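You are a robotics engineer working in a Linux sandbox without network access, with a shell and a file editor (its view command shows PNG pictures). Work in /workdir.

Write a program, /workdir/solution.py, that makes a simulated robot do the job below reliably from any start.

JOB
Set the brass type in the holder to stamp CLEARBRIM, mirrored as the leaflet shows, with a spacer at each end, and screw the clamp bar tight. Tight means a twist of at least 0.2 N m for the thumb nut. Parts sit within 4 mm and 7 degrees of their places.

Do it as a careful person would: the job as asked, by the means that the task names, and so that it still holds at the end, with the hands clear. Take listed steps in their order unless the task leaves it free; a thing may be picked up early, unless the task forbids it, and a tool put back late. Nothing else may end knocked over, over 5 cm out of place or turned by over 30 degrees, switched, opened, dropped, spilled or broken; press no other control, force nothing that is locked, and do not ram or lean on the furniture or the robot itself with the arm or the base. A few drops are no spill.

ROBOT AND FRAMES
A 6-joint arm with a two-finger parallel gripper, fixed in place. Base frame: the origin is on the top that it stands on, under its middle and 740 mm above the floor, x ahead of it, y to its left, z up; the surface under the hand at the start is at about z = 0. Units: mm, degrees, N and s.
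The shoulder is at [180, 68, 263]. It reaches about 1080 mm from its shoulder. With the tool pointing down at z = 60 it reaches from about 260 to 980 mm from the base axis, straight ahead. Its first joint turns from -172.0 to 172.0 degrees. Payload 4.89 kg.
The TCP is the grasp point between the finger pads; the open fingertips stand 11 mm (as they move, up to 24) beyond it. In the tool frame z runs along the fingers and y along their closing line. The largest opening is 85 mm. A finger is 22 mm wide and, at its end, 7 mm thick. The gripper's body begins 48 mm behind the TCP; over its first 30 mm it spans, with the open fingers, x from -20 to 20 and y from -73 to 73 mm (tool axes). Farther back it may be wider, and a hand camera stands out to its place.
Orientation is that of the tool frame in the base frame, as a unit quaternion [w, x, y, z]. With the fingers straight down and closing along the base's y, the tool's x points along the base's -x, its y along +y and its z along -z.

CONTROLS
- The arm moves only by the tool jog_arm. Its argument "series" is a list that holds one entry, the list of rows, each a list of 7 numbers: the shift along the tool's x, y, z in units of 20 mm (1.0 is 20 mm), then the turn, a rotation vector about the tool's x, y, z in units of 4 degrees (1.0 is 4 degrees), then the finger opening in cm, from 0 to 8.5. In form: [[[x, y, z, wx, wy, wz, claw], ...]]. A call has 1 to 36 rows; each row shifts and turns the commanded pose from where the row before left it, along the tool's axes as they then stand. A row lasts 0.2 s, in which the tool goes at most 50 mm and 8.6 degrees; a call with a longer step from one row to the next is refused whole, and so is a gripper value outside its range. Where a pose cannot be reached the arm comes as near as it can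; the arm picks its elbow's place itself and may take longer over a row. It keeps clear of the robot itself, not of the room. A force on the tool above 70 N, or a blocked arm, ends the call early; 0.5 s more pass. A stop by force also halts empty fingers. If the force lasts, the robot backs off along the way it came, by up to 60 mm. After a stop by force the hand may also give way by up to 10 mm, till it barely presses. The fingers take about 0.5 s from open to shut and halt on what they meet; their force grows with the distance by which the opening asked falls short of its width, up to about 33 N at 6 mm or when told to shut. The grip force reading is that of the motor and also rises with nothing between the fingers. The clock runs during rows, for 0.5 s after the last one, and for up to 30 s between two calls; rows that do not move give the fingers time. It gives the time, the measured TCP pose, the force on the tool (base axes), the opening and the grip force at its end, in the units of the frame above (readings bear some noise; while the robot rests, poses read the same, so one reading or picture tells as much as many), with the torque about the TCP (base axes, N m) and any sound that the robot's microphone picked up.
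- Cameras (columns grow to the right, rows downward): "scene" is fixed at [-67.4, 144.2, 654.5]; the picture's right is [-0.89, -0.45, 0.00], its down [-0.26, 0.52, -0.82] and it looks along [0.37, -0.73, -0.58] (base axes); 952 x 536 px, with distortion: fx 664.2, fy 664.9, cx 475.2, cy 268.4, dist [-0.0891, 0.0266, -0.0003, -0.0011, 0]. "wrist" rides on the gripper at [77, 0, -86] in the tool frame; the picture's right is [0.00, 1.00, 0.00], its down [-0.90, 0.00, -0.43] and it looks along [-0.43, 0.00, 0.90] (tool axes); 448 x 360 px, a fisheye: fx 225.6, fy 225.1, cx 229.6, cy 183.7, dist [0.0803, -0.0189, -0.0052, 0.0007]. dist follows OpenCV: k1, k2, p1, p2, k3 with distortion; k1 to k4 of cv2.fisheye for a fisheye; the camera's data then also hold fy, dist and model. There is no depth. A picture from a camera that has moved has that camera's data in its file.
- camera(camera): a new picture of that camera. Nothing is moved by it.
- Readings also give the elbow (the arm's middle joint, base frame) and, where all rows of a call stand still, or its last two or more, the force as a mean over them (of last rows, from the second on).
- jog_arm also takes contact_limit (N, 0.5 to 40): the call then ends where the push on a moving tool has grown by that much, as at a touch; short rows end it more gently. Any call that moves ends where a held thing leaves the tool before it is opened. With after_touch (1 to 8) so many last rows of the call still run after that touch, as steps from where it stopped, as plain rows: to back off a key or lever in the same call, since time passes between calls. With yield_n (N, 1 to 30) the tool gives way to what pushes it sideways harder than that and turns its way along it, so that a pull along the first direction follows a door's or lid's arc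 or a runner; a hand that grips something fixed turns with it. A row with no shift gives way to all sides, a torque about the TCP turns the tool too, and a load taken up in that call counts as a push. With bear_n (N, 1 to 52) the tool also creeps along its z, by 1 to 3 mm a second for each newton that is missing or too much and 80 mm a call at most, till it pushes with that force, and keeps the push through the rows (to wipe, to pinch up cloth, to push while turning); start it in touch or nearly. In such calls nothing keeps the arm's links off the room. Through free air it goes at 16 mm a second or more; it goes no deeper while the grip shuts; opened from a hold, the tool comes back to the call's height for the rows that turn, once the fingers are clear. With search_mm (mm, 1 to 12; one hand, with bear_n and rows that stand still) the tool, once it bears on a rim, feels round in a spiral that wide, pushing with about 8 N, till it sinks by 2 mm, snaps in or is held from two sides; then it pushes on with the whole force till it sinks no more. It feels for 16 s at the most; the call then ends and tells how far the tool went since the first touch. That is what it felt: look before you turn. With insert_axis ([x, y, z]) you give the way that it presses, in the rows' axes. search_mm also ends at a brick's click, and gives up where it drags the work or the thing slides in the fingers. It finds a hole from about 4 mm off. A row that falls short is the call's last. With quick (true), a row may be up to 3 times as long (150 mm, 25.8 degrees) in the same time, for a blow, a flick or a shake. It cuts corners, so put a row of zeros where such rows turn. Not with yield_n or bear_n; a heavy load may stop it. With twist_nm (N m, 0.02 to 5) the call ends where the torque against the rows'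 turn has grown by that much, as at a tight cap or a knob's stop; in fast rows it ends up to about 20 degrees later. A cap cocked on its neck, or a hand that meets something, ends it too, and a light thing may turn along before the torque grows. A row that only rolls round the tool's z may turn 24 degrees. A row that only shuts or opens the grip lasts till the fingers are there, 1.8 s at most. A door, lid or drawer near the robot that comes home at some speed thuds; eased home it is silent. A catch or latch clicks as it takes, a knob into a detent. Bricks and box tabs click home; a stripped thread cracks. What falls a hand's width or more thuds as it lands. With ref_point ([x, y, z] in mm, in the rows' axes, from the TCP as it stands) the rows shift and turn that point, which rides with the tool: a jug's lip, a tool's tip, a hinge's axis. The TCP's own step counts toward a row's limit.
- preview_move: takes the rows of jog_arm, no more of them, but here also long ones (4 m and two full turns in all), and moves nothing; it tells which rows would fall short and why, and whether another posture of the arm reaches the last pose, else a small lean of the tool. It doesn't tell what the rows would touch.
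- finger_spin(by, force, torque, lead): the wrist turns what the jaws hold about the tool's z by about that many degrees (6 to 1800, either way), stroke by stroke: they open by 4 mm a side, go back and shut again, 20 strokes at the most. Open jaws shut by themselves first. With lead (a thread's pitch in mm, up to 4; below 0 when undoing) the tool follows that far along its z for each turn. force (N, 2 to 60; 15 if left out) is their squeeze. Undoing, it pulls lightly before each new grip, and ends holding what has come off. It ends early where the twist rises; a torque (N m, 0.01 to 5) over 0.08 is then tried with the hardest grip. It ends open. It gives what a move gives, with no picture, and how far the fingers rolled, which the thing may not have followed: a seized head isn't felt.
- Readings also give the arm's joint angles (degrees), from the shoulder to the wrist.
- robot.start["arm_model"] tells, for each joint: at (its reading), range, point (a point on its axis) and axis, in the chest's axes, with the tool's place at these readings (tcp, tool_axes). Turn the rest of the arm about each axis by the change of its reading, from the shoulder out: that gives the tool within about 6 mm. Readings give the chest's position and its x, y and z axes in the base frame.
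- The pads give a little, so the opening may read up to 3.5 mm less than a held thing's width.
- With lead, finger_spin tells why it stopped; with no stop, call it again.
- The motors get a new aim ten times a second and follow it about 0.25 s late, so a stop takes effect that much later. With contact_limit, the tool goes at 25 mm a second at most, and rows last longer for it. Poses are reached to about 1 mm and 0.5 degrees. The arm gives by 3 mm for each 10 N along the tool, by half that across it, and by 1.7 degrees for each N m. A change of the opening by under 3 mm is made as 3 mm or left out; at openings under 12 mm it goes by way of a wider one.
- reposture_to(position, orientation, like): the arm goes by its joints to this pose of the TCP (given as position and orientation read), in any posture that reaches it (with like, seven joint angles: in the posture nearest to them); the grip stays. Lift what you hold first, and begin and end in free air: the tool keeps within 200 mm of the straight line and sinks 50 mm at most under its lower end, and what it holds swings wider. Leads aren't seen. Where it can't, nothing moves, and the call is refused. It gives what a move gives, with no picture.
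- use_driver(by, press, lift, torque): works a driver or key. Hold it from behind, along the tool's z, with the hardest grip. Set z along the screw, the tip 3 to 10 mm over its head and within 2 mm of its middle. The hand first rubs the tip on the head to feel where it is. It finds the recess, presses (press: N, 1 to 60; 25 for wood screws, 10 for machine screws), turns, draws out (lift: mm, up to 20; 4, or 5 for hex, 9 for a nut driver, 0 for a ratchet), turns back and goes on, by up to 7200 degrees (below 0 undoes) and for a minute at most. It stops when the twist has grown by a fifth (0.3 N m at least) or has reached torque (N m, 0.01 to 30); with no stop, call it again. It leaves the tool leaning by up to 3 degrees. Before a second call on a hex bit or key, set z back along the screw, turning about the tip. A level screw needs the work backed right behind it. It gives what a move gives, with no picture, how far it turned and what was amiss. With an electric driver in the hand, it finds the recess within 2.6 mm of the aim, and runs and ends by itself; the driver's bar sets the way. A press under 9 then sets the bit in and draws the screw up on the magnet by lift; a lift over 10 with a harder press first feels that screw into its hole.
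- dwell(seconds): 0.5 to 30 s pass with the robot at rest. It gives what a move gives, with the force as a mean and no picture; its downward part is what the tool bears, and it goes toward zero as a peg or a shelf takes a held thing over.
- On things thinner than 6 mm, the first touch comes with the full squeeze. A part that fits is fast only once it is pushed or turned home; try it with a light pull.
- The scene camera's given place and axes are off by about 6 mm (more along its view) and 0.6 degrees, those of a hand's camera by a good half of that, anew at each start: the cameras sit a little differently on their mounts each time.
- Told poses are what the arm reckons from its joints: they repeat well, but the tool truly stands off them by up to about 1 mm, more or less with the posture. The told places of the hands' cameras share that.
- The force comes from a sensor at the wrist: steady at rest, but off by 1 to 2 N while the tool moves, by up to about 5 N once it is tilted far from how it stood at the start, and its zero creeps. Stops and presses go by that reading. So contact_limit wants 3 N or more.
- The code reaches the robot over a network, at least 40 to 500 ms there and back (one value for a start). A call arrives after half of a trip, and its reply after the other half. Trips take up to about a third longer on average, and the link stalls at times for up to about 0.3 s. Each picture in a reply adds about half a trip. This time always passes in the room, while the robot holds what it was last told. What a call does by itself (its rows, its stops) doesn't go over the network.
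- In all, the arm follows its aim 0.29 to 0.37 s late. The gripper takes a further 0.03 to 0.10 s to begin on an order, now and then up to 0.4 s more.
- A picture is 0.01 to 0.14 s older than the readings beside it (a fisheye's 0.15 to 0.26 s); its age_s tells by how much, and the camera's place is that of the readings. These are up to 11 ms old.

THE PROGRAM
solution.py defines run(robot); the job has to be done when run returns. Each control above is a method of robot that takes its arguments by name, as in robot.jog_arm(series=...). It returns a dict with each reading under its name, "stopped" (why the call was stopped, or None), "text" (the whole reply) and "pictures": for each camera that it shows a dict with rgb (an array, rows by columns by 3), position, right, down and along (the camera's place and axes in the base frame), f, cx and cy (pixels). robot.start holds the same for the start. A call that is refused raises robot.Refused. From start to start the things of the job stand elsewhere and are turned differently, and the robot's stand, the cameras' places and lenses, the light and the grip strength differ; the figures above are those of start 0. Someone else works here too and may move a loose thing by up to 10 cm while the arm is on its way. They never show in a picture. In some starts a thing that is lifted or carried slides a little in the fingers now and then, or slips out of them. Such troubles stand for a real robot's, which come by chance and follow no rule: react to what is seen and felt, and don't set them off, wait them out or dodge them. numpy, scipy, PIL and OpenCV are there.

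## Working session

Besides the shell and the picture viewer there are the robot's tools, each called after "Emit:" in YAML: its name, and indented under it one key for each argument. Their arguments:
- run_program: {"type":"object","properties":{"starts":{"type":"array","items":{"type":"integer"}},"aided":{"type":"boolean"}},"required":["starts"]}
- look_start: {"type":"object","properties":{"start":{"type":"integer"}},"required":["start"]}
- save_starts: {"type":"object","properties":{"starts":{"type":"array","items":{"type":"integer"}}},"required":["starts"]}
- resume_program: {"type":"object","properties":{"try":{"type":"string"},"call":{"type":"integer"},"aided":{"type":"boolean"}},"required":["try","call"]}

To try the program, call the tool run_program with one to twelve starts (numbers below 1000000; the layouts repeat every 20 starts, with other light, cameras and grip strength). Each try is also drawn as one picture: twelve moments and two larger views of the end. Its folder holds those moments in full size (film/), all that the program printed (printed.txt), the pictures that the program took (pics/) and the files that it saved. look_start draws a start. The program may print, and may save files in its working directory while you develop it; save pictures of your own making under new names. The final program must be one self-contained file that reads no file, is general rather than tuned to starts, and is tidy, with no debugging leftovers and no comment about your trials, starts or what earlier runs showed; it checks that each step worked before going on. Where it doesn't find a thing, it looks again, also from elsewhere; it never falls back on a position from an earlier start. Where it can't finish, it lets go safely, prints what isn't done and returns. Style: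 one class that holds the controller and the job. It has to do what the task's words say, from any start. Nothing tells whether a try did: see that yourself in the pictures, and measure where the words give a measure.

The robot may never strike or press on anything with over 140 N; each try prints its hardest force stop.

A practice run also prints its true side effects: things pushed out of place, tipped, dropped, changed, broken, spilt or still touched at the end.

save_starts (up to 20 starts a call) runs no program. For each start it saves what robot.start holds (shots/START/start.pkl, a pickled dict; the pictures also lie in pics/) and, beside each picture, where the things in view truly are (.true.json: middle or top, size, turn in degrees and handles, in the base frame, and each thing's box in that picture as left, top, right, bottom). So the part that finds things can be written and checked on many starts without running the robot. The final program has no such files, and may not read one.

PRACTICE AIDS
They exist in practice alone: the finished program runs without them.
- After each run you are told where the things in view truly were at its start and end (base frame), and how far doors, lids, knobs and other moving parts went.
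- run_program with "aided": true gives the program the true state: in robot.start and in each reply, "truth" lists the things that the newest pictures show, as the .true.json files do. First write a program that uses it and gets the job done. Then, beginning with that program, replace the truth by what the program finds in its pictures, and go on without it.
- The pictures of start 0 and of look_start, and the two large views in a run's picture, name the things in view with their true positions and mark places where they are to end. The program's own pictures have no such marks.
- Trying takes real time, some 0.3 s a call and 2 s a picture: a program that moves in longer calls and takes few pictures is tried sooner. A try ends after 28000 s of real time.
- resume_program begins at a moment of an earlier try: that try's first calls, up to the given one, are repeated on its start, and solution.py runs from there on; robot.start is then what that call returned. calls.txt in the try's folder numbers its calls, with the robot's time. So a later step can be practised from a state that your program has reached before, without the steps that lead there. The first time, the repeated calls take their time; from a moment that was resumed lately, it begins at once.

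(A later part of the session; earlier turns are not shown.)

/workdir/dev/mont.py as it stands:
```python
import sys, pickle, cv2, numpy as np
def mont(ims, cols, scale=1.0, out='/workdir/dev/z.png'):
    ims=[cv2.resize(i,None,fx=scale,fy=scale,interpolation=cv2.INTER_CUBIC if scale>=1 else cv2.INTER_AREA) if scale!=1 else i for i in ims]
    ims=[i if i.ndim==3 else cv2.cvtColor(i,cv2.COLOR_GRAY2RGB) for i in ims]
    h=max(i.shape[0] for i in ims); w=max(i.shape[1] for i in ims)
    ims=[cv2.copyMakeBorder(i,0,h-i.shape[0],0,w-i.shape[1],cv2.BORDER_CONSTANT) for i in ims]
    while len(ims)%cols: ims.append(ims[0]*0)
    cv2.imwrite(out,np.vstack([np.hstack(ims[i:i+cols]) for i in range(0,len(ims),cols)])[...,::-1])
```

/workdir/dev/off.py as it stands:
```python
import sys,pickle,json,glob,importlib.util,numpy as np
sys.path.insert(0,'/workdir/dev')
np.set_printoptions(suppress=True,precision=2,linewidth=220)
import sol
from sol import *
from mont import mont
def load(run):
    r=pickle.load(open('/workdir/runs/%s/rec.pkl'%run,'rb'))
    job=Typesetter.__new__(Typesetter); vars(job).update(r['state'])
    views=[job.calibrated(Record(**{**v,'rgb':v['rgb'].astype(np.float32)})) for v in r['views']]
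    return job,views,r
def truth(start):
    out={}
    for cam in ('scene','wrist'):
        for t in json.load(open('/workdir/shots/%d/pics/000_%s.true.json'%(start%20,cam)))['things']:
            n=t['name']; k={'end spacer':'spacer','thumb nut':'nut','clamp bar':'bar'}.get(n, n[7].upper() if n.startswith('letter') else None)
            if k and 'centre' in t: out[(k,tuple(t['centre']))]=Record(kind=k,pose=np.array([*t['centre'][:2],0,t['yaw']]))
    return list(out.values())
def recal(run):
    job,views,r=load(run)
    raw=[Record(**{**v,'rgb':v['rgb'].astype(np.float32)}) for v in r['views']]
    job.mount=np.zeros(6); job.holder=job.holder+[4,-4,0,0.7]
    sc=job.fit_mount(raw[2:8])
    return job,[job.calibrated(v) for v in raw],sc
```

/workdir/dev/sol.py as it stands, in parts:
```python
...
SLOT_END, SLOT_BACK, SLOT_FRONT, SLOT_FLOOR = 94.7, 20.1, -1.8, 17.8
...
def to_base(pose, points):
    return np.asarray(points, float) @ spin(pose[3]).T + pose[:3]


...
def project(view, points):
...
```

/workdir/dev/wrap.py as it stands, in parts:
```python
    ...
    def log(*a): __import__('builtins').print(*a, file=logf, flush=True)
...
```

Emit:
run_program:
  starts: [100,101,102,103,104,105,106,107,116,117,118,119]

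```text
start 100: the program ran to its end; ended at 1316 s after 560 calls; force stops 0; side effects: none; picture: runs/030_start100/film.png
truly, at the start (base frame, mm): end spacer middle [331.0, -318.0, 10.0], turned -61.0 degrees; letter c type middle [159.0, -766.0, 12.0], turned -169.0 degrees; letter l type middle [124.0, -412.0, 12.0], turned 54.0 degrees; letter e type middle [238.0, -400.0, 12.0], turned 73.0 degrees; letter a type middle [316.0, -453.0, 12.0], turned -104.0 degrees; letter r type middle [123.0, -676.0, 12.0], turned -77.0 degrees; letter b type middle [126.0, -577.0, 12.0], turned -30.0 degrees; letter r type middle [162.0, -877.0, 12.0], turned -149.0 degrees; letter i type middle [150.0, -481.0, 12.0], turned -74.0 degrees; letter m type middle [159.0, -631.0, 12.0], turned -93.0 degrees; end spacer middle [253.0, -792.0, 10.0], turned -39.0 degrees; clamp bar middle [54.0, -659.0, 6.0], turned -98.0 degrees; thumb nut middle [306.0, -877.0, 7.0], turned 108.0 degrees; thumb nut middle [305.0, -271.0, 7.0], turned 20.0 degrees; leaflet middle [522.0, -421.0, 133.0], turned -98.0 degrees; letter p type middle [135.0, -513.0, 12.0], turned -94.0 degrees
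truly, at the end (base frame, mm): end spacer middle [240.0, -516.0, 28.0], turned -90.0 degrees; letter c type middle [240.0, -670.0, 30.0], turned -90.0 degrees; letter l type middle [240.0, -653.0, 30.0], turned -90.0 degrees; letter e type middle [240.0, -638.0, 30.0], turned -90.0 degrees; letter a type middle [240.0, -620.0, 30.0], turned -90.0 degrees; letter r type middle [240.0, -601.0, 30.0], turned -90.0 degrees; letter b type middle [240.0, -584.0, 30.0], turned -90.0 degrees; letter r type middle [240.0, -567.0, 30.0], turned -90.0 degrees; letter i type middle [240.0, -553.0, 30.0], turned -90.0 degrees; letter m type middle [240.0, -535.0, 30.0], turned -90.0 degrees; end spacer middle [240.0, -687.0, 28.0], turned 90.0 degrees; clamp bar middle [216.0, -600.0, 20.0], turned -90.0 degrees; thumb nut middle [216.0, -729.0, 32.0], turned -16.0 degrees; thumb nut middle [216.0, -471.0, 32.0], turned -7.0 degrees; letter p type middle [135.0, -513.0, 12.0], turned -94.0 degrees; letter t type middle [195.0, -825.0, 12.0], turned -90.0 degrees
CLEARBRIM is set and clamped.

start 101: the program ran to its end; ended at 1170 s after 567 calls; force stops 0; side effects: none; picture: runs/030_start101/film.png
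truly, at the start (base frame, mm): end spacer middle [686.0, -334.0, 10.0], turned -68.0 degrees; letter c type middle [369.0, -152.0, 12.0], turned 143.0 degrees; letter l type middle [738.0, -127.0, 12.0], turned -64.0 degrees; letter e type middle [743.0, -238.0, 12.0], turned -156.0 degrees; letter a type middle [796.0, -346.0, 12.0], turned -165.0 degrees; letter r type middle [472.0, -164.0, 12.0], turned 162.0 degrees; letter b type middle [509.0, -119.0, 12.0], turned -82.0 degrees; letter r type middle [423.0, -139.0, 12.0], turned 154.0 degrees; letter i type middle [751.0, -183.0, 12.0], turned 150.0 degrees; letter m type middle [531.0, -162.0, 12.0], turned 166.0 degrees; end spacer middle [290.0, -228.0, 10.0], turned 88.0 degrees; clamp bar middle [535.0, -38.0, 6.0], turned 171.0 degrees; thumb nut middle [256.0, -355.0, 7.0], turned -70.0 degrees; thumb nut middle [900.0, -337.0, 7.0], turned -174.0 degrees; letter p type middle [637.0, -135.0, 12.0], turned 176.0 degrees; leaflet middle [773.0, -485.0, 133.0], turned 177.0 degrees
truly, at the end (base frame, mm): end spacer middle [634.0, -240.0, 28.0], turned 0.0 degrees; letter c type middle [480.0, -240.0, 30.0], turned 180.0 degrees; letter l type middle [497.0, -240.0, 30.0], turned 180.0 degrees; letter e type middle [512.0, -240.0, 30.0], turned 180.0 degrees; letter a type middle [530.0, -240.0, 30.0], turned 180.0 degrees; letter r type middle [549.0, -240.0, 30.0], turned -180.0 degrees; letter b type middle [566.0, -240.0, 30.0], turned -180.0 degrees; letter r type middle [583.0, -240.0, 30.0], turned -180.0 degrees; letter i type middle [598.0, -240.0, 30.0], turned 0.0 degrees; letter m type middle [615.0, -240.0, 30.0], turned -180.0 degrees; end spacer middle [463.0, -240.0, 28.0],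 turned 180.0 degrees; clamp bar middle [550.0, -216.0, 20.0], turned 0.0 degrees; thumb nut middle [421.0, -216.0, 32.0], turned 44.0 degrees; thumb nut middle [679.0, -216.0, 32.0], turned 132.0 degrees; letter p type middle [637.0, -135.0, 12.0], turned 176.0 degrees; letter t type middle [325.0, -195.0, 12.0], turned -180.0 degrees
CLEARBRIM is set and clamped.

start 102: the program ran to its end; ended at 1593 s after 777 calls; force stops 0; side effects: none; picture: runs/030_start102/film.png
truly, at the start (base frame, mm): end spacer middle [772.0, -152.0, 10.0], turned -104.0 degrees; letter c type middle [586.0, -169.0, 12.0], turned -134.0 degrees; letter l type middle [733.0, -127.0, 12.0], turned 90.0 degrees; letter e type middle [708.0, -359.0, 12.0], turned -178.0 degrees; letter a type middle [795.0, -301.0, 12.0], turned -114.0 degrees; letter r type middle [535.0, -128.0, 12.0], turned 149.0 degrees; letter b type middle [637.0, -173.0, 12.0], turned -162.0 degrees; letter r type middle [452.0, -160.0, 12.0], turned -7.0 degrees; letter i type middle [754.0, -286.0, 12.0], turned 157.0 degrees; letter m type middle [580.0, -92.0, 12.0], turned -29.0 degrees; end spacer middle [298.0, -336.0, 10.0], turned 49.0 degrees; clamp bar middle [706.0, 10.0, 6.0], turned 18.0 degrees; thumb nut middle [377.0, -310.0, 7.0], turned 0.0 degrees; thumb nut middle [840.0, -110.0, 7.0], turned 152.0 degrees; letter t type middle [375.0, -195.0, 12.0], turned -180.0 degrees; proof card middle [370.0, -459.0, 72.0], turned -180.0 degrees
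truly, at the end (base frame, mm): end spacer middle [684.0, -240.0, 28.0], turned -180.0 degrees; letter c type middle [530.0, -240.0, 30.0], turned -180.0 degrees; letter l type middle [547.0, -240.0, 30.0], turned -180.0 degrees; letter e type middle [562.0, -240.0, 30.0], turned -180.0 degrees; letter a type middle [580.0, -239.0, 30.0], turned -180.0 degrees; letter r type middle [599.0, -240.0, 30.0], turned -180.0 degrees; letter b type middle [616.0, -240.0, 30.0], turned -180.0 degrees; letter r type middle [633.0, -239.0, 30.0], turned 180.0 degrees; letter i type middle [647.0, -240.0, 30.0], turned 180.0 degrees; letter m type middle [665.0, -240.0, 30.0], turned 180.0 degrees; end spacer middle [513.0, -240.0, 28.0], turned 0.0 degrees; clamp bar middle [600.0, -216.0, 20.0], turned 0.0 degrees; thumb nut middle [471.0, -216.0, 32.0], turned 96.0 degrees; thumb nut middle [729.0, -216.0, 32.0], turned -110.0 degrees; letter p type middle [687.0, -135.0, 12.0], turned 176.0 degrees; leaflet middle [763.0, -500.0, 133.0], turned 179.0 degrees
Mishap: the E slipped in the fingers
Mishap: the A slipped in the fingers
CLEARBRIM is set and clamped.

start 103: the program ran to its end; ended at 1393 s after 562 calls; force stops 0; side effects: none; picture: runs/030_start103/film.png
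truly, at the start (base frame, mm): end spacer middle [556.0, -765.0, 10.0], turned 173.0 degrees; letter c type middle [233.0, -408.0, 12.0], turned 162.0 degrees; letter l type middle [417.0, -736.0, 12.0], turned -64.0 degrees; letter e type middle [321.0, -755.0, 12.0], turned 124.0 degrees; letter a type middle [345.0, -837.0, 12.0], turned 21.0 degrees; letter r type middle [322.0, -485.0, 12.0], turned 30.0 degrees; letter b type middle [263.0, -484.0, 12.0], turned 159.0 degrees; letter r type middle [208.0, -455.0, 12.0], turned 73.0 degrees; letter i type middle [288.0, -780.0, 12.0], turned -76.0 degrees; letter m type middle [300.0, -527.0, 12.0], turned 145.0 degrees; end spacer middle [65.0, -528.0, 10.0], turned 169.0 degrees; clamp bar middle [388.0, -377.0, 6.0], turned 142.0 degrees; thumb nut middle [178.0, -280.0, 7.0], turned -58.0 degrees; thumb nut middle [533.0, -645.0, 7.0], turned -79.0 degrees
truly, at the end (base frame, mm): end spacer middle [314.0, -654.0, 28.0], turned 135.0 degrees; letter c type middle [205.0, -545.0, 30.0], turned 135.0 degrees; letter l type middle [217.0, -556.0, 30.0], turned 135.0 degrees; letter e type middle [228.0, -567.0, 30.0], turned 135.0 degrees; letter a type middle [240.0, -580.0, 30.0], turned 135.0 degrees; letter r type middle [253.0, -593.0, 30.0], turned 135.0 degrees; letter b type middle [265.0, -605.0, 30.0], turned 135.0 degrees; letter r type middle [278.0, -617.0, 30.0], turned 135.0 degrees; letter i type middle [288.0, -628.0, 30.0], turned -45.0 degrees; letter m type middle [300.0, -640.0, 30.0], turned 135.0 degrees; end spacer middle [193.0, -533.0, 28.0], turned -45.0 degrees; clamp bar middle [271.0, -577.0, 20.0], turned -45.0 degrees; thumb nut middle [180.0, -486.0, 32.0], turned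 26.0 degrees; thumb nut middle [362.0, -668.0, 32.0], turned 68.0 degrees; letter p type middle [390.0, -581.0, 12.0], turned 131.0 degrees; leaflet middle [198.0, -883.0, 133.0], turned 136.0 degrees
CLEARBRIM is set and clamped.

start 104: the program ran to its end; ended at 1434 s after 650 calls; force stops 0; side effects: none; picture: runs/030_start104/film.png
truly, at the start (base frame, mm): end spacer middle [217.0, 822.0, 10.0], turned -84.0 degrees; letter c type middle [33.0, 413.0, 12.0], turned -68.0 degrees; letter l type middle [60.0, 791.0, 12.0], turned 63.0 degrees; letter e type middle [55.0, 845.0, 12.0], turned -155.0 degrees; letter a type middle [244.0, 866.0, 12.0], turned -117.0 degrees; letter r type middle [74.0, 509.0, 12.0], turned -144.0 degrees; letter b type middle [27.0, 557.0, 12.0], turned -92.0 degrees; letter r type middle [187.0, 437.0, 12.0], turned 94.0 degrees; letter i type middle [116.0, 799.0, 12.0], turned 62.0 degrees; letter m type middle [24.0, 502.0, 12.0], turned -91.0 degrees; end spacer middle [169.0, 340.0, 10.0], turned 167.0 degrees; clamp bar middle [-36.0, 544.0, 6.0], turned -98.0 degrees; thumb nut middle [277.0, 582.0, 7.0], turned -47.0 degrees; thumb nut middle [-5.0, 812.0, 7.0], turned 91.0 degrees; letter t type middle [95.0, 375.0, 12.0], turned -90.0 degrees; letter p type middle [35.0, 687.0, 12.0], turned -94.0 degrees
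truly, at the end (base frame, mm): end spacer middle [141.0, 684.0, 28.0], turned -90.0 degrees; letter c type middle [140.0, 530.0, 30.0], turned -90.0 degrees; letter l type middle [140.0, 547.0, 30.0], turned -90.0 degrees; letter e type middle [140.0, 562.0, 30.0], turned -90.0 degrees; letter a type middle [140.0, 580.0, 30.0], turned -90.0 degrees; letter r type middle [140.0, 598.0, 30.0], turned -90.0 degrees; letter b type middle [141.0, 616.0, 30.0], turned -90.0 degrees; letter r type middle [141.0, 633.0, 30.0], turned -90.0 degrees; letter i type middle [141.0, 647.0, 30.0], turned 90.0 degrees; letter m type middle [141.0, 665.0, 30.0], turned -90.0 degrees; end spacer middle [140.0, 513.0, 28.0], turned 90.0 degrees; clamp bar middle [116.0, 600.0, 20.0], turned -90.0 degrees; thumb nut middle [116.0, 471.0, 32.0], turned -106.0 degrees; thumb nut middle [116.0, 729.0, 32.0], turned 164.0 degrees; letter p type middle [35.0, 687.0, 12.0], turned -94.0 degrees; letter t type middle [95.0, 375.0, 12.0], turned -90.0 degrees
CLEARBRIM is set and clamped.

start 105: the program ran to its end; ended at 1711 s after 918 calls; force stops 0; side effects: none; picture: runs/030_start105/film.png
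truly, at the start (base frame, mm): end spacer middle [760.0, -327.0, 10.0], turned 177.0 degrees; letter c type middle [457.0, -90.0, 12.0], turned -107.0 degrees; letter l type middle [779.0, -60.0, 12.0], turned 159.0 degrees; letter e type middle [837.0, -227.0, 12.0], turned -13.0 degrees; letter a type middle [845.0, -324.0, 12.0], turned -58.0 degrees; letter r type middle [506.0, -139.0, 12.0], turned -169.0 degrees; letter b type middle [624.0, -159.0, 12.0], turned -166.0 degrees; letter r type middle [422.0, -174.0, 12.0], turned 154.0 degrees; letter i type middle [738.0, -163.0, 12.0], turned 5.0 degrees; letter m type middle [569.0, -175.0, 12.0], turned -173.0 degrees; end spacer middle [348.0, -113.0, 10.0], turned -155.0 degrees; clamp bar middle [595.0, 25.0, 6.0], turned 130.0 degrees; thumb nut middle [374.0, -274.0, 7.0], turned -80.0 degrees; thumb nut middle [900.0, -186.0, 7.0], turned 40.0 degrees; letter p type middle [687.0, -135.0, 12.0], turned 176.0 degrees; letter t type middle [375.0, -195.0, 12.0], turned -180.0 degrees
truly, at the end (base frame, mm): end spacer middle [684.0, -240.0, 28.0], turned 0.0 degrees; letter c type middle [530.0, -240.0, 30.0], turned -180.0 degrees; letter l type middle [547.0, -240.0, 30.0], turned -180.0 degrees; letter e type middle [562.0, -240.0, 30.0], turned -180.0 degrees; letter a type middle [580.0, -240.0, 30.0], turned -180.0 degrees; letter r type middle [599.0, -240.0, 30.0], turned -180.0 degrees; letter b type middle [616.0, -240.0, 30.0], turned -180.0 degrees; letter r type middle [633.0, -240.0, 30.0], turned -180.0 degrees; letter i type middle [647.0, -240.0, 30.0], turned -180.0 degrees; letter m type middle [665.0, -240.0, 30.0], turned -180.0 degrees; end spacer middle [513.0, -240.0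, 28.0], turned 0.0 degrees; clamp bar middle [600.0, -216.0, 20.0], turned 0.0 degrees; thumb nut middle [471.0, -216.0, 32.0], turned 3.0 degrees; thumb nut middle [729.0, -216.0, 32.0], turned -143.0 degrees; letter p type middle [687.0, -135.0, 12.0], turned 176.0 degrees; leaflet middle [766.0, -485.0, 133.0], turned 177.0 degrees
Mishap: the E slipped in the fingers
Mishap: the M slipped in the fingers
Mishap: the nut slipped in the fingers
CLEARBRIM is set and clamped.

start 106: the program ran to its end; ended at 1520 s after 732 calls; force stops 0; side effects: none; picture: runs/030_start106/film.png
truly, at the start (base frame, mm): end spacer middle [544.0, -749.0, 10.0], turned 68.0 degrees; letter c type middle [191.0, -385.0, 12.0], turned -80.0 degrees; letter l type middle [423.0, -761.0, 12.0], turned -16.0 degrees; letter e type middle [284.0, -800.0, 12.0], turned -93.0 degrees; letter a type middle [389.0, -888.0, 12.0], turned -98.0 degrees; letter r type middle [281.0, -473.0, 12.0], turned 131.0 degrees; letter b type middle [371.0, -531.0, 12.0], turned -92.0 degrees; letter r type middle [149.0, -320.0, 12.0], turned 54.0 degrees; letter i type middle [453.0, -701.0, 12.0], turned -83.0 degrees; letter m type middle [304.0, -518.0, 12.0], turned -57.0 degrees; end spacer middle [72.0, -347.0, 10.0], turned -49.0 degrees; clamp bar middle [397.0, -415.0, 6.0], turned -26.0 degrees; thumb nut middle [259.0, -749.0, 7.0], turned -19.0 degrees; thumb nut middle [436.0, -603.0, 7.0], turned -11.0 degrees; proof card middle [-63.0, -586.0, 72.0], turned 135.0 degrees; letter t type middle [127.0, -403.0, 12.0], turned 135.0 degrees
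truly, at the end (base frame, mm): end spacer middle [314.0, -654.0, 28.0], turned 135.0 degrees; letter c type middle [205.0, -545.0, 30.0], turned 135.0 degrees; letter l type middle [217.0, -557.0, 30.0], turned 135.0 degrees; letter e type middle [228.0, -568.0, 30.0], turned 135.0 degrees; letter a type middle [240.0, -580.0, 30.0], turned 135.0 degrees; letter r type middle [253.0, -593.0, 30.0], turned 135.0 degrees; letter b type middle [265.0, -605.0, 30.0], turned 135.0 degrees; letter r type middle [278.0, -617.0, 30.0], turned 135.0 degrees; letter i type middle [288.0, -628.0, 30.0], turned 135.0 degrees; letter m type middle [300.0, -640.0, 30.0], turned 135.0 degrees; end spacer middle [193.0, -533.0, 28.0], turned -45.0 degrees; clamp bar middle [271.0, -577.0, 20.0], turned -45.0 degrees; thumb nut middle [181.0, -486.0, 32.0], turned 55.0 degrees; thumb nut middle [363.0, -668.0, 32.0], turned -99.0 degrees; letter p type middle [390.0, -581.0, 12.0], turned 131.0 degrees; leaflet middle [190.0, -907.0, 133.0], turned 133.0 degrees
CLEARBRIM is set and clamped.

start 107: the program ran to its end; ended at 1583 s after 675 calls; force stops 0; side effects: none; picture: runs/030_start107/film.png
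truly, at the start (base frame, mm): end spacer middle [289.0, -242.0, 10.0], turned -169.0 degrees; letter c type middle [183.0, -670.0, 12.0], turned -23.0 degrees; letter l type middle [258.0, -343.0, 12.0], turned 24.0 degrees; letter e type middle [282.0, -293.0, 12.0], turned -5.0 degrees; letter a type middle [369.0, -399.0, 12.0], turned -177.0 degrees; letter r type middle [356.0, -496.0, 12.0], turned -134.0 degrees; letter b type middle [218.0, -607.0, 12.0], turned 179.0 degrees; letter r type middle [368.0, -704.0, 12.0], turned -82.0 degrees; letter i type middle [178.0, -420.0, 12.0], turned 98.0 degrees; letter m type middle [206.0, -543.0, 12.0], turned -63.0 degrees; end spacer middle [417.0, -823.0, 10.0], turned -166.0 degrees; clamp bar middle [88.0, -556.0, 6.0], turned -72.0 degrees; thumb nut middle [203.0, -830.0, 7.0], turned -3.0 degrees; thumb nut middle [154.0, -233.0, 7.0], turned -83.0 degrees; leaflet middle [525.0, -373.0, 133.0], turned -86.0 degrees; sample lids carton middle [375.0, 10.0, 30.0], turned -95.0 degrees
truly, at the end (base frame, mm): end spacer middle [290.0, -466.0, 28.0], turned -90.0 degrees; letter c type middle [290.0, -620.0, 30.0], turned -90.0 degrees; letter l type middle [290.0, -603.0, 30.0], turned -90.0 degrees; letter e type middle [290.0, -588.0, 30.0], turned -90.0 degrees; letter a type middle [290.0, -570.0, 30.0], turned -90.0 degrees; letter r type middle [290.0, -551.0, 30.0], turned -90.0 degrees; letter b type middle [290.0, -534.0, 30.0], turned -90.0 degrees; letter r type middle [290.0, -517.0, 30.0], turned -90.0 degrees; letter i type middle [290.0, -503.0, 30.0], turned 90.0 degrees; letter m type middle [290.0, -485.0, 30.0], turned -90.0 degrees; end spacer middle [290.0, -637.0, 28.0],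 turned 90.0 degrees; clamp bar middle [266.0, -550.0, 20.0], turned -90.0 degrees; thumb nut middle [266.0, -679.0, 32.0], turned -106.0 degrees; thumb nut middle [266.0, -421.0, 32.0], turned 130.0 degrees; letter p type middle [185.0, -463.0, 12.0], turned -94.0 degrees; leaflet middle [525.0, -373.0, 133.0], turned -86.0 degrees
CLEARBRIM is set and clamped.

start 116: the program ran to its end; ended at 1989 s after 937 calls; force stops 0; side effects: none; picture: runs/030_start116/film.png
truly, at the start (base frame, mm): end spacer middle [791.0, -243.0, 10.0], turned -132.0 degrees; letter c type middle [329.0, -39.0, 12.0], turned -59.0 degrees; letter l type middle [747.0, -158.0, 12.0], turned -141.0 degrees; letter e type middle [742.0, -232.0, 12.0], turned 153.0 degrees; letter a type middle [677.0, -250.0, 12.0], turned -50.0 degrees; letter r type middle [443.0, -82.0, 12.0], turned -41.0 degrees; letter b type middle [574.0, -117.0, 12.0], turned 120.0 degrees; letter r type middle [328.0, -222.0, 12.0], turned -84.0 degrees; letter i type middle [733.0, -68.0, 12.0], turned 138.0 degrees; letter m type middle [489.0, -69.0, 12.0], turned 152.0 degrees; end spacer middle [367.0, -162.0, 10.0], turned 82.0 degrees; clamp bar middle [554.0, 34.0, 6.0], turned 175.0 degrees; thumb nut middle [174.0, -266.0, 7.0], turned -165.0 degrees; thumb nut middle [557.0, -275.0, 7.0], turned -100.0 degrees; letter t type middle [325.0, -145.0, 12.0], turned -180.0 degrees; proof card middle [320.0, -409.0, 72.0], turned -180.0 degrees
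truly, at the end (base frame, mm): end spacer middle [634.0, -190.0, 28.0], turned 180.0 degrees; letter c type middle [480.0, -190.0, 30.0], turned -180.0 degrees; letter l type middle [497.0, -190.0, 30.0], turned -180.0 degrees; letter e type middle [512.0, -190.0, 30.0], turned -180.0 degrees; letter a type middle [530.0, -190.0, 30.0], turned -180.0 degrees; letter r type middle [549.0, -190.0, 30.0], turned -180.0 degrees; letter b type middle [566.0, -190.0, 30.0], turned -180.0 degrees; letter r type middle [583.0, -190.0, 30.0], turned -180.0 degrees; letter i type middle [598.0, -190.0, 30.0], turned 0.0 degrees; letter m type middle [615.0, -190.0, 30.0], turned -180.0 degrees; end spacer middle [463.0, -190.0, 28.0], turned -180.0 degrees; clamp bar middle [550.0, -166.0, 20.0], turned 180.0 degrees; thumb nut middle [679.0, -166.0, 32.0], turned -177.0 degrees; thumb nut middle [421.0, -166.0, 32.0], turned -18.0 degrees; letter p type middle [637.0, -85.0, 12.0], turned 176.0 degrees; letter t type middle [325.0, -145.0, 12.0], turned -180.0 degrees
Mishap: the fingers closed beside the C
Mishap: the C slipped in the fingers
CLEARBRIM is set and clamped.

start 117: the program ran to its end; ended at 1534 s after 639 calls; force stops 0; side effects: none; picture: runs/030_start117/film.png
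truly, at the start (base frame, mm): end spacer middle [906.0, -59.0, 10.0], turned -148.0 degrees; letter c type middle [540.0, -247.0, 12.0], turned -93.0 degrees; letter l type middle [749.0, -32.0, 12.0], turned -75.0 degrees; letter e type middle [705.0, -259.0, 12.0], turned 20.0 degrees; letter a type middle [691.0, -306.0, 12.0], turned 167.0 degrees; letter r type middle [479.0, -74.0, 12.0], turned 78.0 degrees; letter b type middle [580.0, -115.0, 12.0], turned 165.0 degrees; letter r type middle [317.0, -173.0, 12.0], turned 148.0 degrees; letter i type middle [725.0, -123.0, 12.0], turned 1.0 degrees; letter m type middle [534.0, -79.0, 12.0], turned -104.0 degrees; end spacer middle [384.0, -221.0, 10.0], turned 144.0 degrees; clamp bar middle [439.0, 42.0, 6.0], turned 32.0 degrees; thumb nut middle [441.0, -249.0, 7.0], turned -110.0 degrees; thumb nut middle [801.0, -190.0, 7.0], turned -33.0 degrees; proof card middle [370.0, -409.0, 72.0], turned -180.0 degrees; foil roll middle [100.0, -475.0, 40.0], turned -180.0 degrees
truly, at the end (base frame, mm): end spacer middle [684.0, -190.0, 28.0], turned 180.0 degrees; letter c type middle [530.0, -190.0, 30.0], turned 180.0 degrees; letter l type middle [547.0, -190.0, 30.0], turned 180.0 degrees; letter e type middle [562.0, -190.0, 30.0], turned 180.0 degrees; letter a type middle [580.0, -190.0, 30.0], turned 180.0 degrees; letter r type middle [598.0, -190.0, 30.0], turned 180.0 degrees; letter b type middle [616.0, -190.0, 30.0], turned 180.0 degrees; letter r type middle [633.0, -190.0, 30.0], turned 180.0 degrees; letter i type middle [647.0, -190.0, 30.0], turned 0.0 degrees; letter m type middle [665.0, -190.0, 30.0], turned 180.0 degrees; end spacer middle [513.0, -190.0, 28.0], turned 180.0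 degrees; clamp bar middle [600.0, -166.0, 20.0], turned -180.0 degrees; thumb nut middle [471.0, -166.0, 32.0], turned -35.0 degrees; thumb nut middle [729.0, -166.0, 32.0], turned 64.0 degrees; letter p type middle [687.0, -85.0, 12.0], turned 176.0 degrees; letter t type middle [375.0, -145.0, 12.0], turned -180.0 degrees
CLEARBRIM is set and clamped.

start 118: the program ran to its end; ended at 1696 s after 797 calls; force stops 0; side effects: none; picture: runs/030_start118/film.png
truly, at the start (base frame, mm): end spacer middle [807.0, -120.0, 10.0], turned -37.0 degrees; letter c type middle [485.0, -294.0, 12.0], turned -61.0 degrees; letter l type middle [789.0, -167.0, 12.0], turned 126.0 degrees; letter e type middle [701.0, -301.0, 12.0], turned -113.0 degrees; letter a type middle [783.0, -285.0, 12.0], turned -150.0 degrees; letter r type middle [452.0, -104.0, 12.0], turned -147.0 degrees; letter b type middle [546.0, -88.0, 12.0], turned -174.0 degrees; letter r type middle [304.0, -197.0, 12.0], turned 125.0 degrees; letter i type middle [729.0, -156.0, 12.0], turned 149.0 degrees; letter m type middle [601.0, -110.0, 12.0], turned -90.0 degrees; end spacer middle [373.0, -148.0, 10.0], turned 50.0 degrees; clamp bar middle [479.0, -13.0, 6.0], turned 169.0 degrees; thumb nut middle [360.0, -334.0, 7.0], turned 171.0 degrees; thumb nut middle [554.0, -307.0, 7.0], turned -122.0 degrees
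truly, at the end (base frame, mm): end spacer middle [684.0, -240.0, 28.0], turned 0.0 degrees; letter c type middle [530.0, -240.0, 30.0], turned 180.0 degrees; letter l type middle [547.0, -240.0, 30.0], turned 180.0 degrees; letter e type middle [562.0, -240.0, 30.0], turned 180.0 degrees; letter a type middle [580.0, -240.0, 30.0], turned 180.0 degrees; letter r type middle [598.0, -240.0, 30.0], turned 180.0 degrees; letter b type middle [616.0, -240.0, 30.0], turned 180.0 degrees; letter r type middle [633.0, -240.0, 30.0], turned 180.0 degrees; letter i type middle [647.0, -240.0, 30.0], turned 180.0 degrees; letter m type middle [665.0, -240.0, 30.0], turned 180.0 degrees; end spacer middle [513.0, -240.0, 28.0], turned 180.0 degrees; clamp bar middle [600.0, -216.0, 20.0], turned 0.0 degrees; thumb nut middle [729.0, -216.0, 32.0], turned 149.0 degrees; thumb nut middle [471.0, -216.0, 32.0], turned -45.0 degrees; letter p type middle [687.0, -135.0, 12.0], turned 176.0 degrees; leaflet middle [742.0, -516.0, 133.0], turned 178.0 degrees
Mishap: the E slipped in the fingers
Mishap: the bar slipped in the fingers
CLEARBRIM is set and clamped.

start 119: the program ran to its end; ended at 1210 s after 560 calls; force stops 0; side effects: none; picture: runs/030_start119/film.png
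truly, at the start (base frame, mm): end spacer middle [854.0, -391.0, 10.0], turned -49.0 degrees; letter c type middle [376.0, -211.0, 12.0], turned -78.0 degrees; letter l type middle [721.0, -193.0, 12.0], turned -148.0 degrees; letter e type middle [763.0, -256.0, 12.0], turned 50.0 degrees; letter a type middle [762.0, -342.0, 12.0], turned 177.0 degrees; letter r type middle [462.0, -340.0, 12.0], turned -163.0 degrees; letter b type middle [567.0, -215.0, 12.0], turned -63.0 degrees; letter r type middle [307.0, -389.0, 12.0], turned -150.0 degrees; letter i type middle [815.0, -346.0, 12.0], turned -164.0 degrees; letter m type middle [528.0, -171.0, 12.0], turned 172.0 degrees; end spacer middle [281.0, -209.0, 10.0], turned -134.0 degrees; clamp bar middle [551.0, -108.0, 6.0], turned 174.0 degrees; thumb nut middle [360.0, -309.0, 7.0], turned -153.0 degrees; thumb nut middle [551.0, -364.0, 7.0], turned -48.0 degrees; letter p type middle [637.0, -185.0, 12.0], turned 176.0 degrees; letter t type middle [325.0, -245.0, 12.0], turned -180.0 degrees
truly, at the end (base frame, mm): end spacer middle [634.0, -290.0, 28.0], turned -180.0 degrees; letter c type middle [480.0, -290.0, 30.0], turned -180.0 degrees; letter l type middle [497.0, -290.0, 30.0], turned -180.0 degrees; letter e type middle [512.0, -290.0, 30.0], turned -180.0 degrees; letter a type middle [530.0, -290.0, 30.0], turned -180.0 degrees; letter r type middle [549.0, -290.0, 30.0], turned -180.0 degrees; letter b type middle [566.0, -290.0, 30.0], turned -180.0 degrees; letter r type middle [583.0, -290.0, 30.0], turned -180.0 degrees; letter i type middle [597.0, -290.0, 30.0], turned 0.0 degrees; letter m type middle [615.0, -290.0, 30.0], turned -180.0 degrees; end spacer middle [463.0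, -290.0, 28.0], turned -180.0 degrees; clamp bar middle [550.0, -265.0, 20.0], turned -180.0 degrees; thumb nut middle [421.0, -266.0, 32.0], turned -27.0 degrees; thumb nut middle [679.0, -266.0, 32.0], turned 48.0 degrees; letter p type middle [637.0, -185.0, 12.0], turned 176.0 degrees; leaflet middle [684.0, -559.0, 133.0], turned -176.0 degrees
CLEARBRIM is set and clamped.
```

```bash
cd /workdir/dev; cat > t23.py <<'E'
from off import *
import re
ims=[]
for run in ('030_start101','030_start102','030_start116','030_start118'):
    job,views,r=load(run)
    L=open('/workdir/runs/%s/log.txt'%run).read().split('\n')
    i=[k for k,l in enumerate(L) if l.startswith('> set_piece [<I')][-1]
    ks=[]
    for l in L[i:]:
        if ' view ' in l: ks.append(int(l.split()[-1]))
        if l.startswith('< set_piece'): break
    P=to_base(job.holder,[SLOT_END-16-18-15-16-20-17-17-17-6,9.6,38])
    def big(v,c,half=36):
        c=np.array(c).astype(int); im=v.rgb[max(c[1]-half,0):c[1]+half,max(c[0]-half,0):c[0]+half]
        return cv2.resize(np.clip(255*(im/255)**0.8,0,255).astype(np.uint8),(330,330),interpolation=cv2.INTER_CUBIC)
    ims+=[big(views[ks[-3]],[230,212]),big(views[ks[-1]],project(views[ks[-1]],P)),big(views[-1],project(views[-1],P))]
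mont(ims,6)
E
python3 t23.py; ls ../start0/pics
```

```text
000_scene.json
000_scene.png
000_wrist.json
000_wrist.png
```

View /workdir/runs/030_start101/film.png

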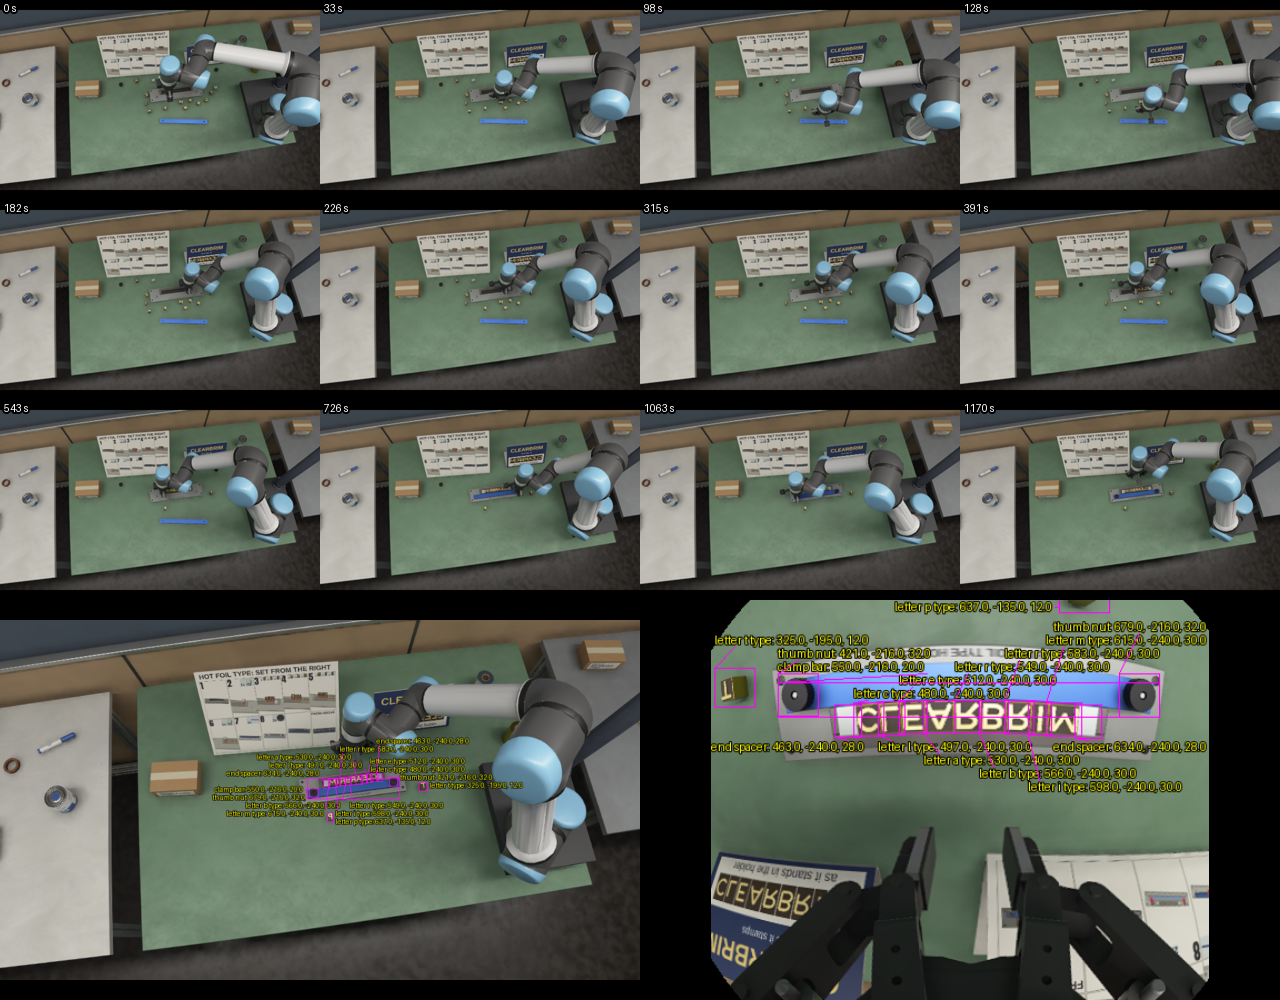

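```bash
cd /workdir/dev; cat build.sh; wc -l p1_head.py p2_scan.py p2b_body.py p3_arm.py p4_job.py; ls
```

```text
#!/bin/bash
cd /workdir/dev; cat p1_head.py p2_scan.py p2b_body.py p3_arm.py p4_job.py > sol.py
if [ "$1" = final ]; then cp sol.py ../solution.py; else cat sol.py $1 wrap.py > ../solution.py; fi
python3 -m py_compile ../solution.py
  389 p1_head.py
  206 p2_scan.py
  197 p2b_body.py
  285 p3_arm.py
  572 p4_job.py
 1649 total
a.txt
b.txt
bak1
bak2
bak3
base.py
build.sh
cam.py
cases.py
chaos.py
cov.py
e1.py
e2.py
e3.py
e4.py
ed.py
geo.py
geo2.py
geo5.pkl
glyphfit.py
lg.sh
m0.png
m1.png
mont.py
off.py
p1_head.py
p2_scan.py
p2b_body.py
p3_arm.py
p4_job.py
rows.pkl
sm.py
sol.py
t1.py
t10.py
t11.py
t12.py
t13.py
t14.py
t15.py
t16.py
t17.py
t18.py
t19.py
t2.py
t20.py
t21.py
t22.py
t23.py
t3.py
t4.py
t5.py
t6.py
t7.py
t8.py
t9.py
wrap.py
x1.py
x_chaos.py
x_drop.py
x_n.py
x_r.py
z.png
z2.png
```

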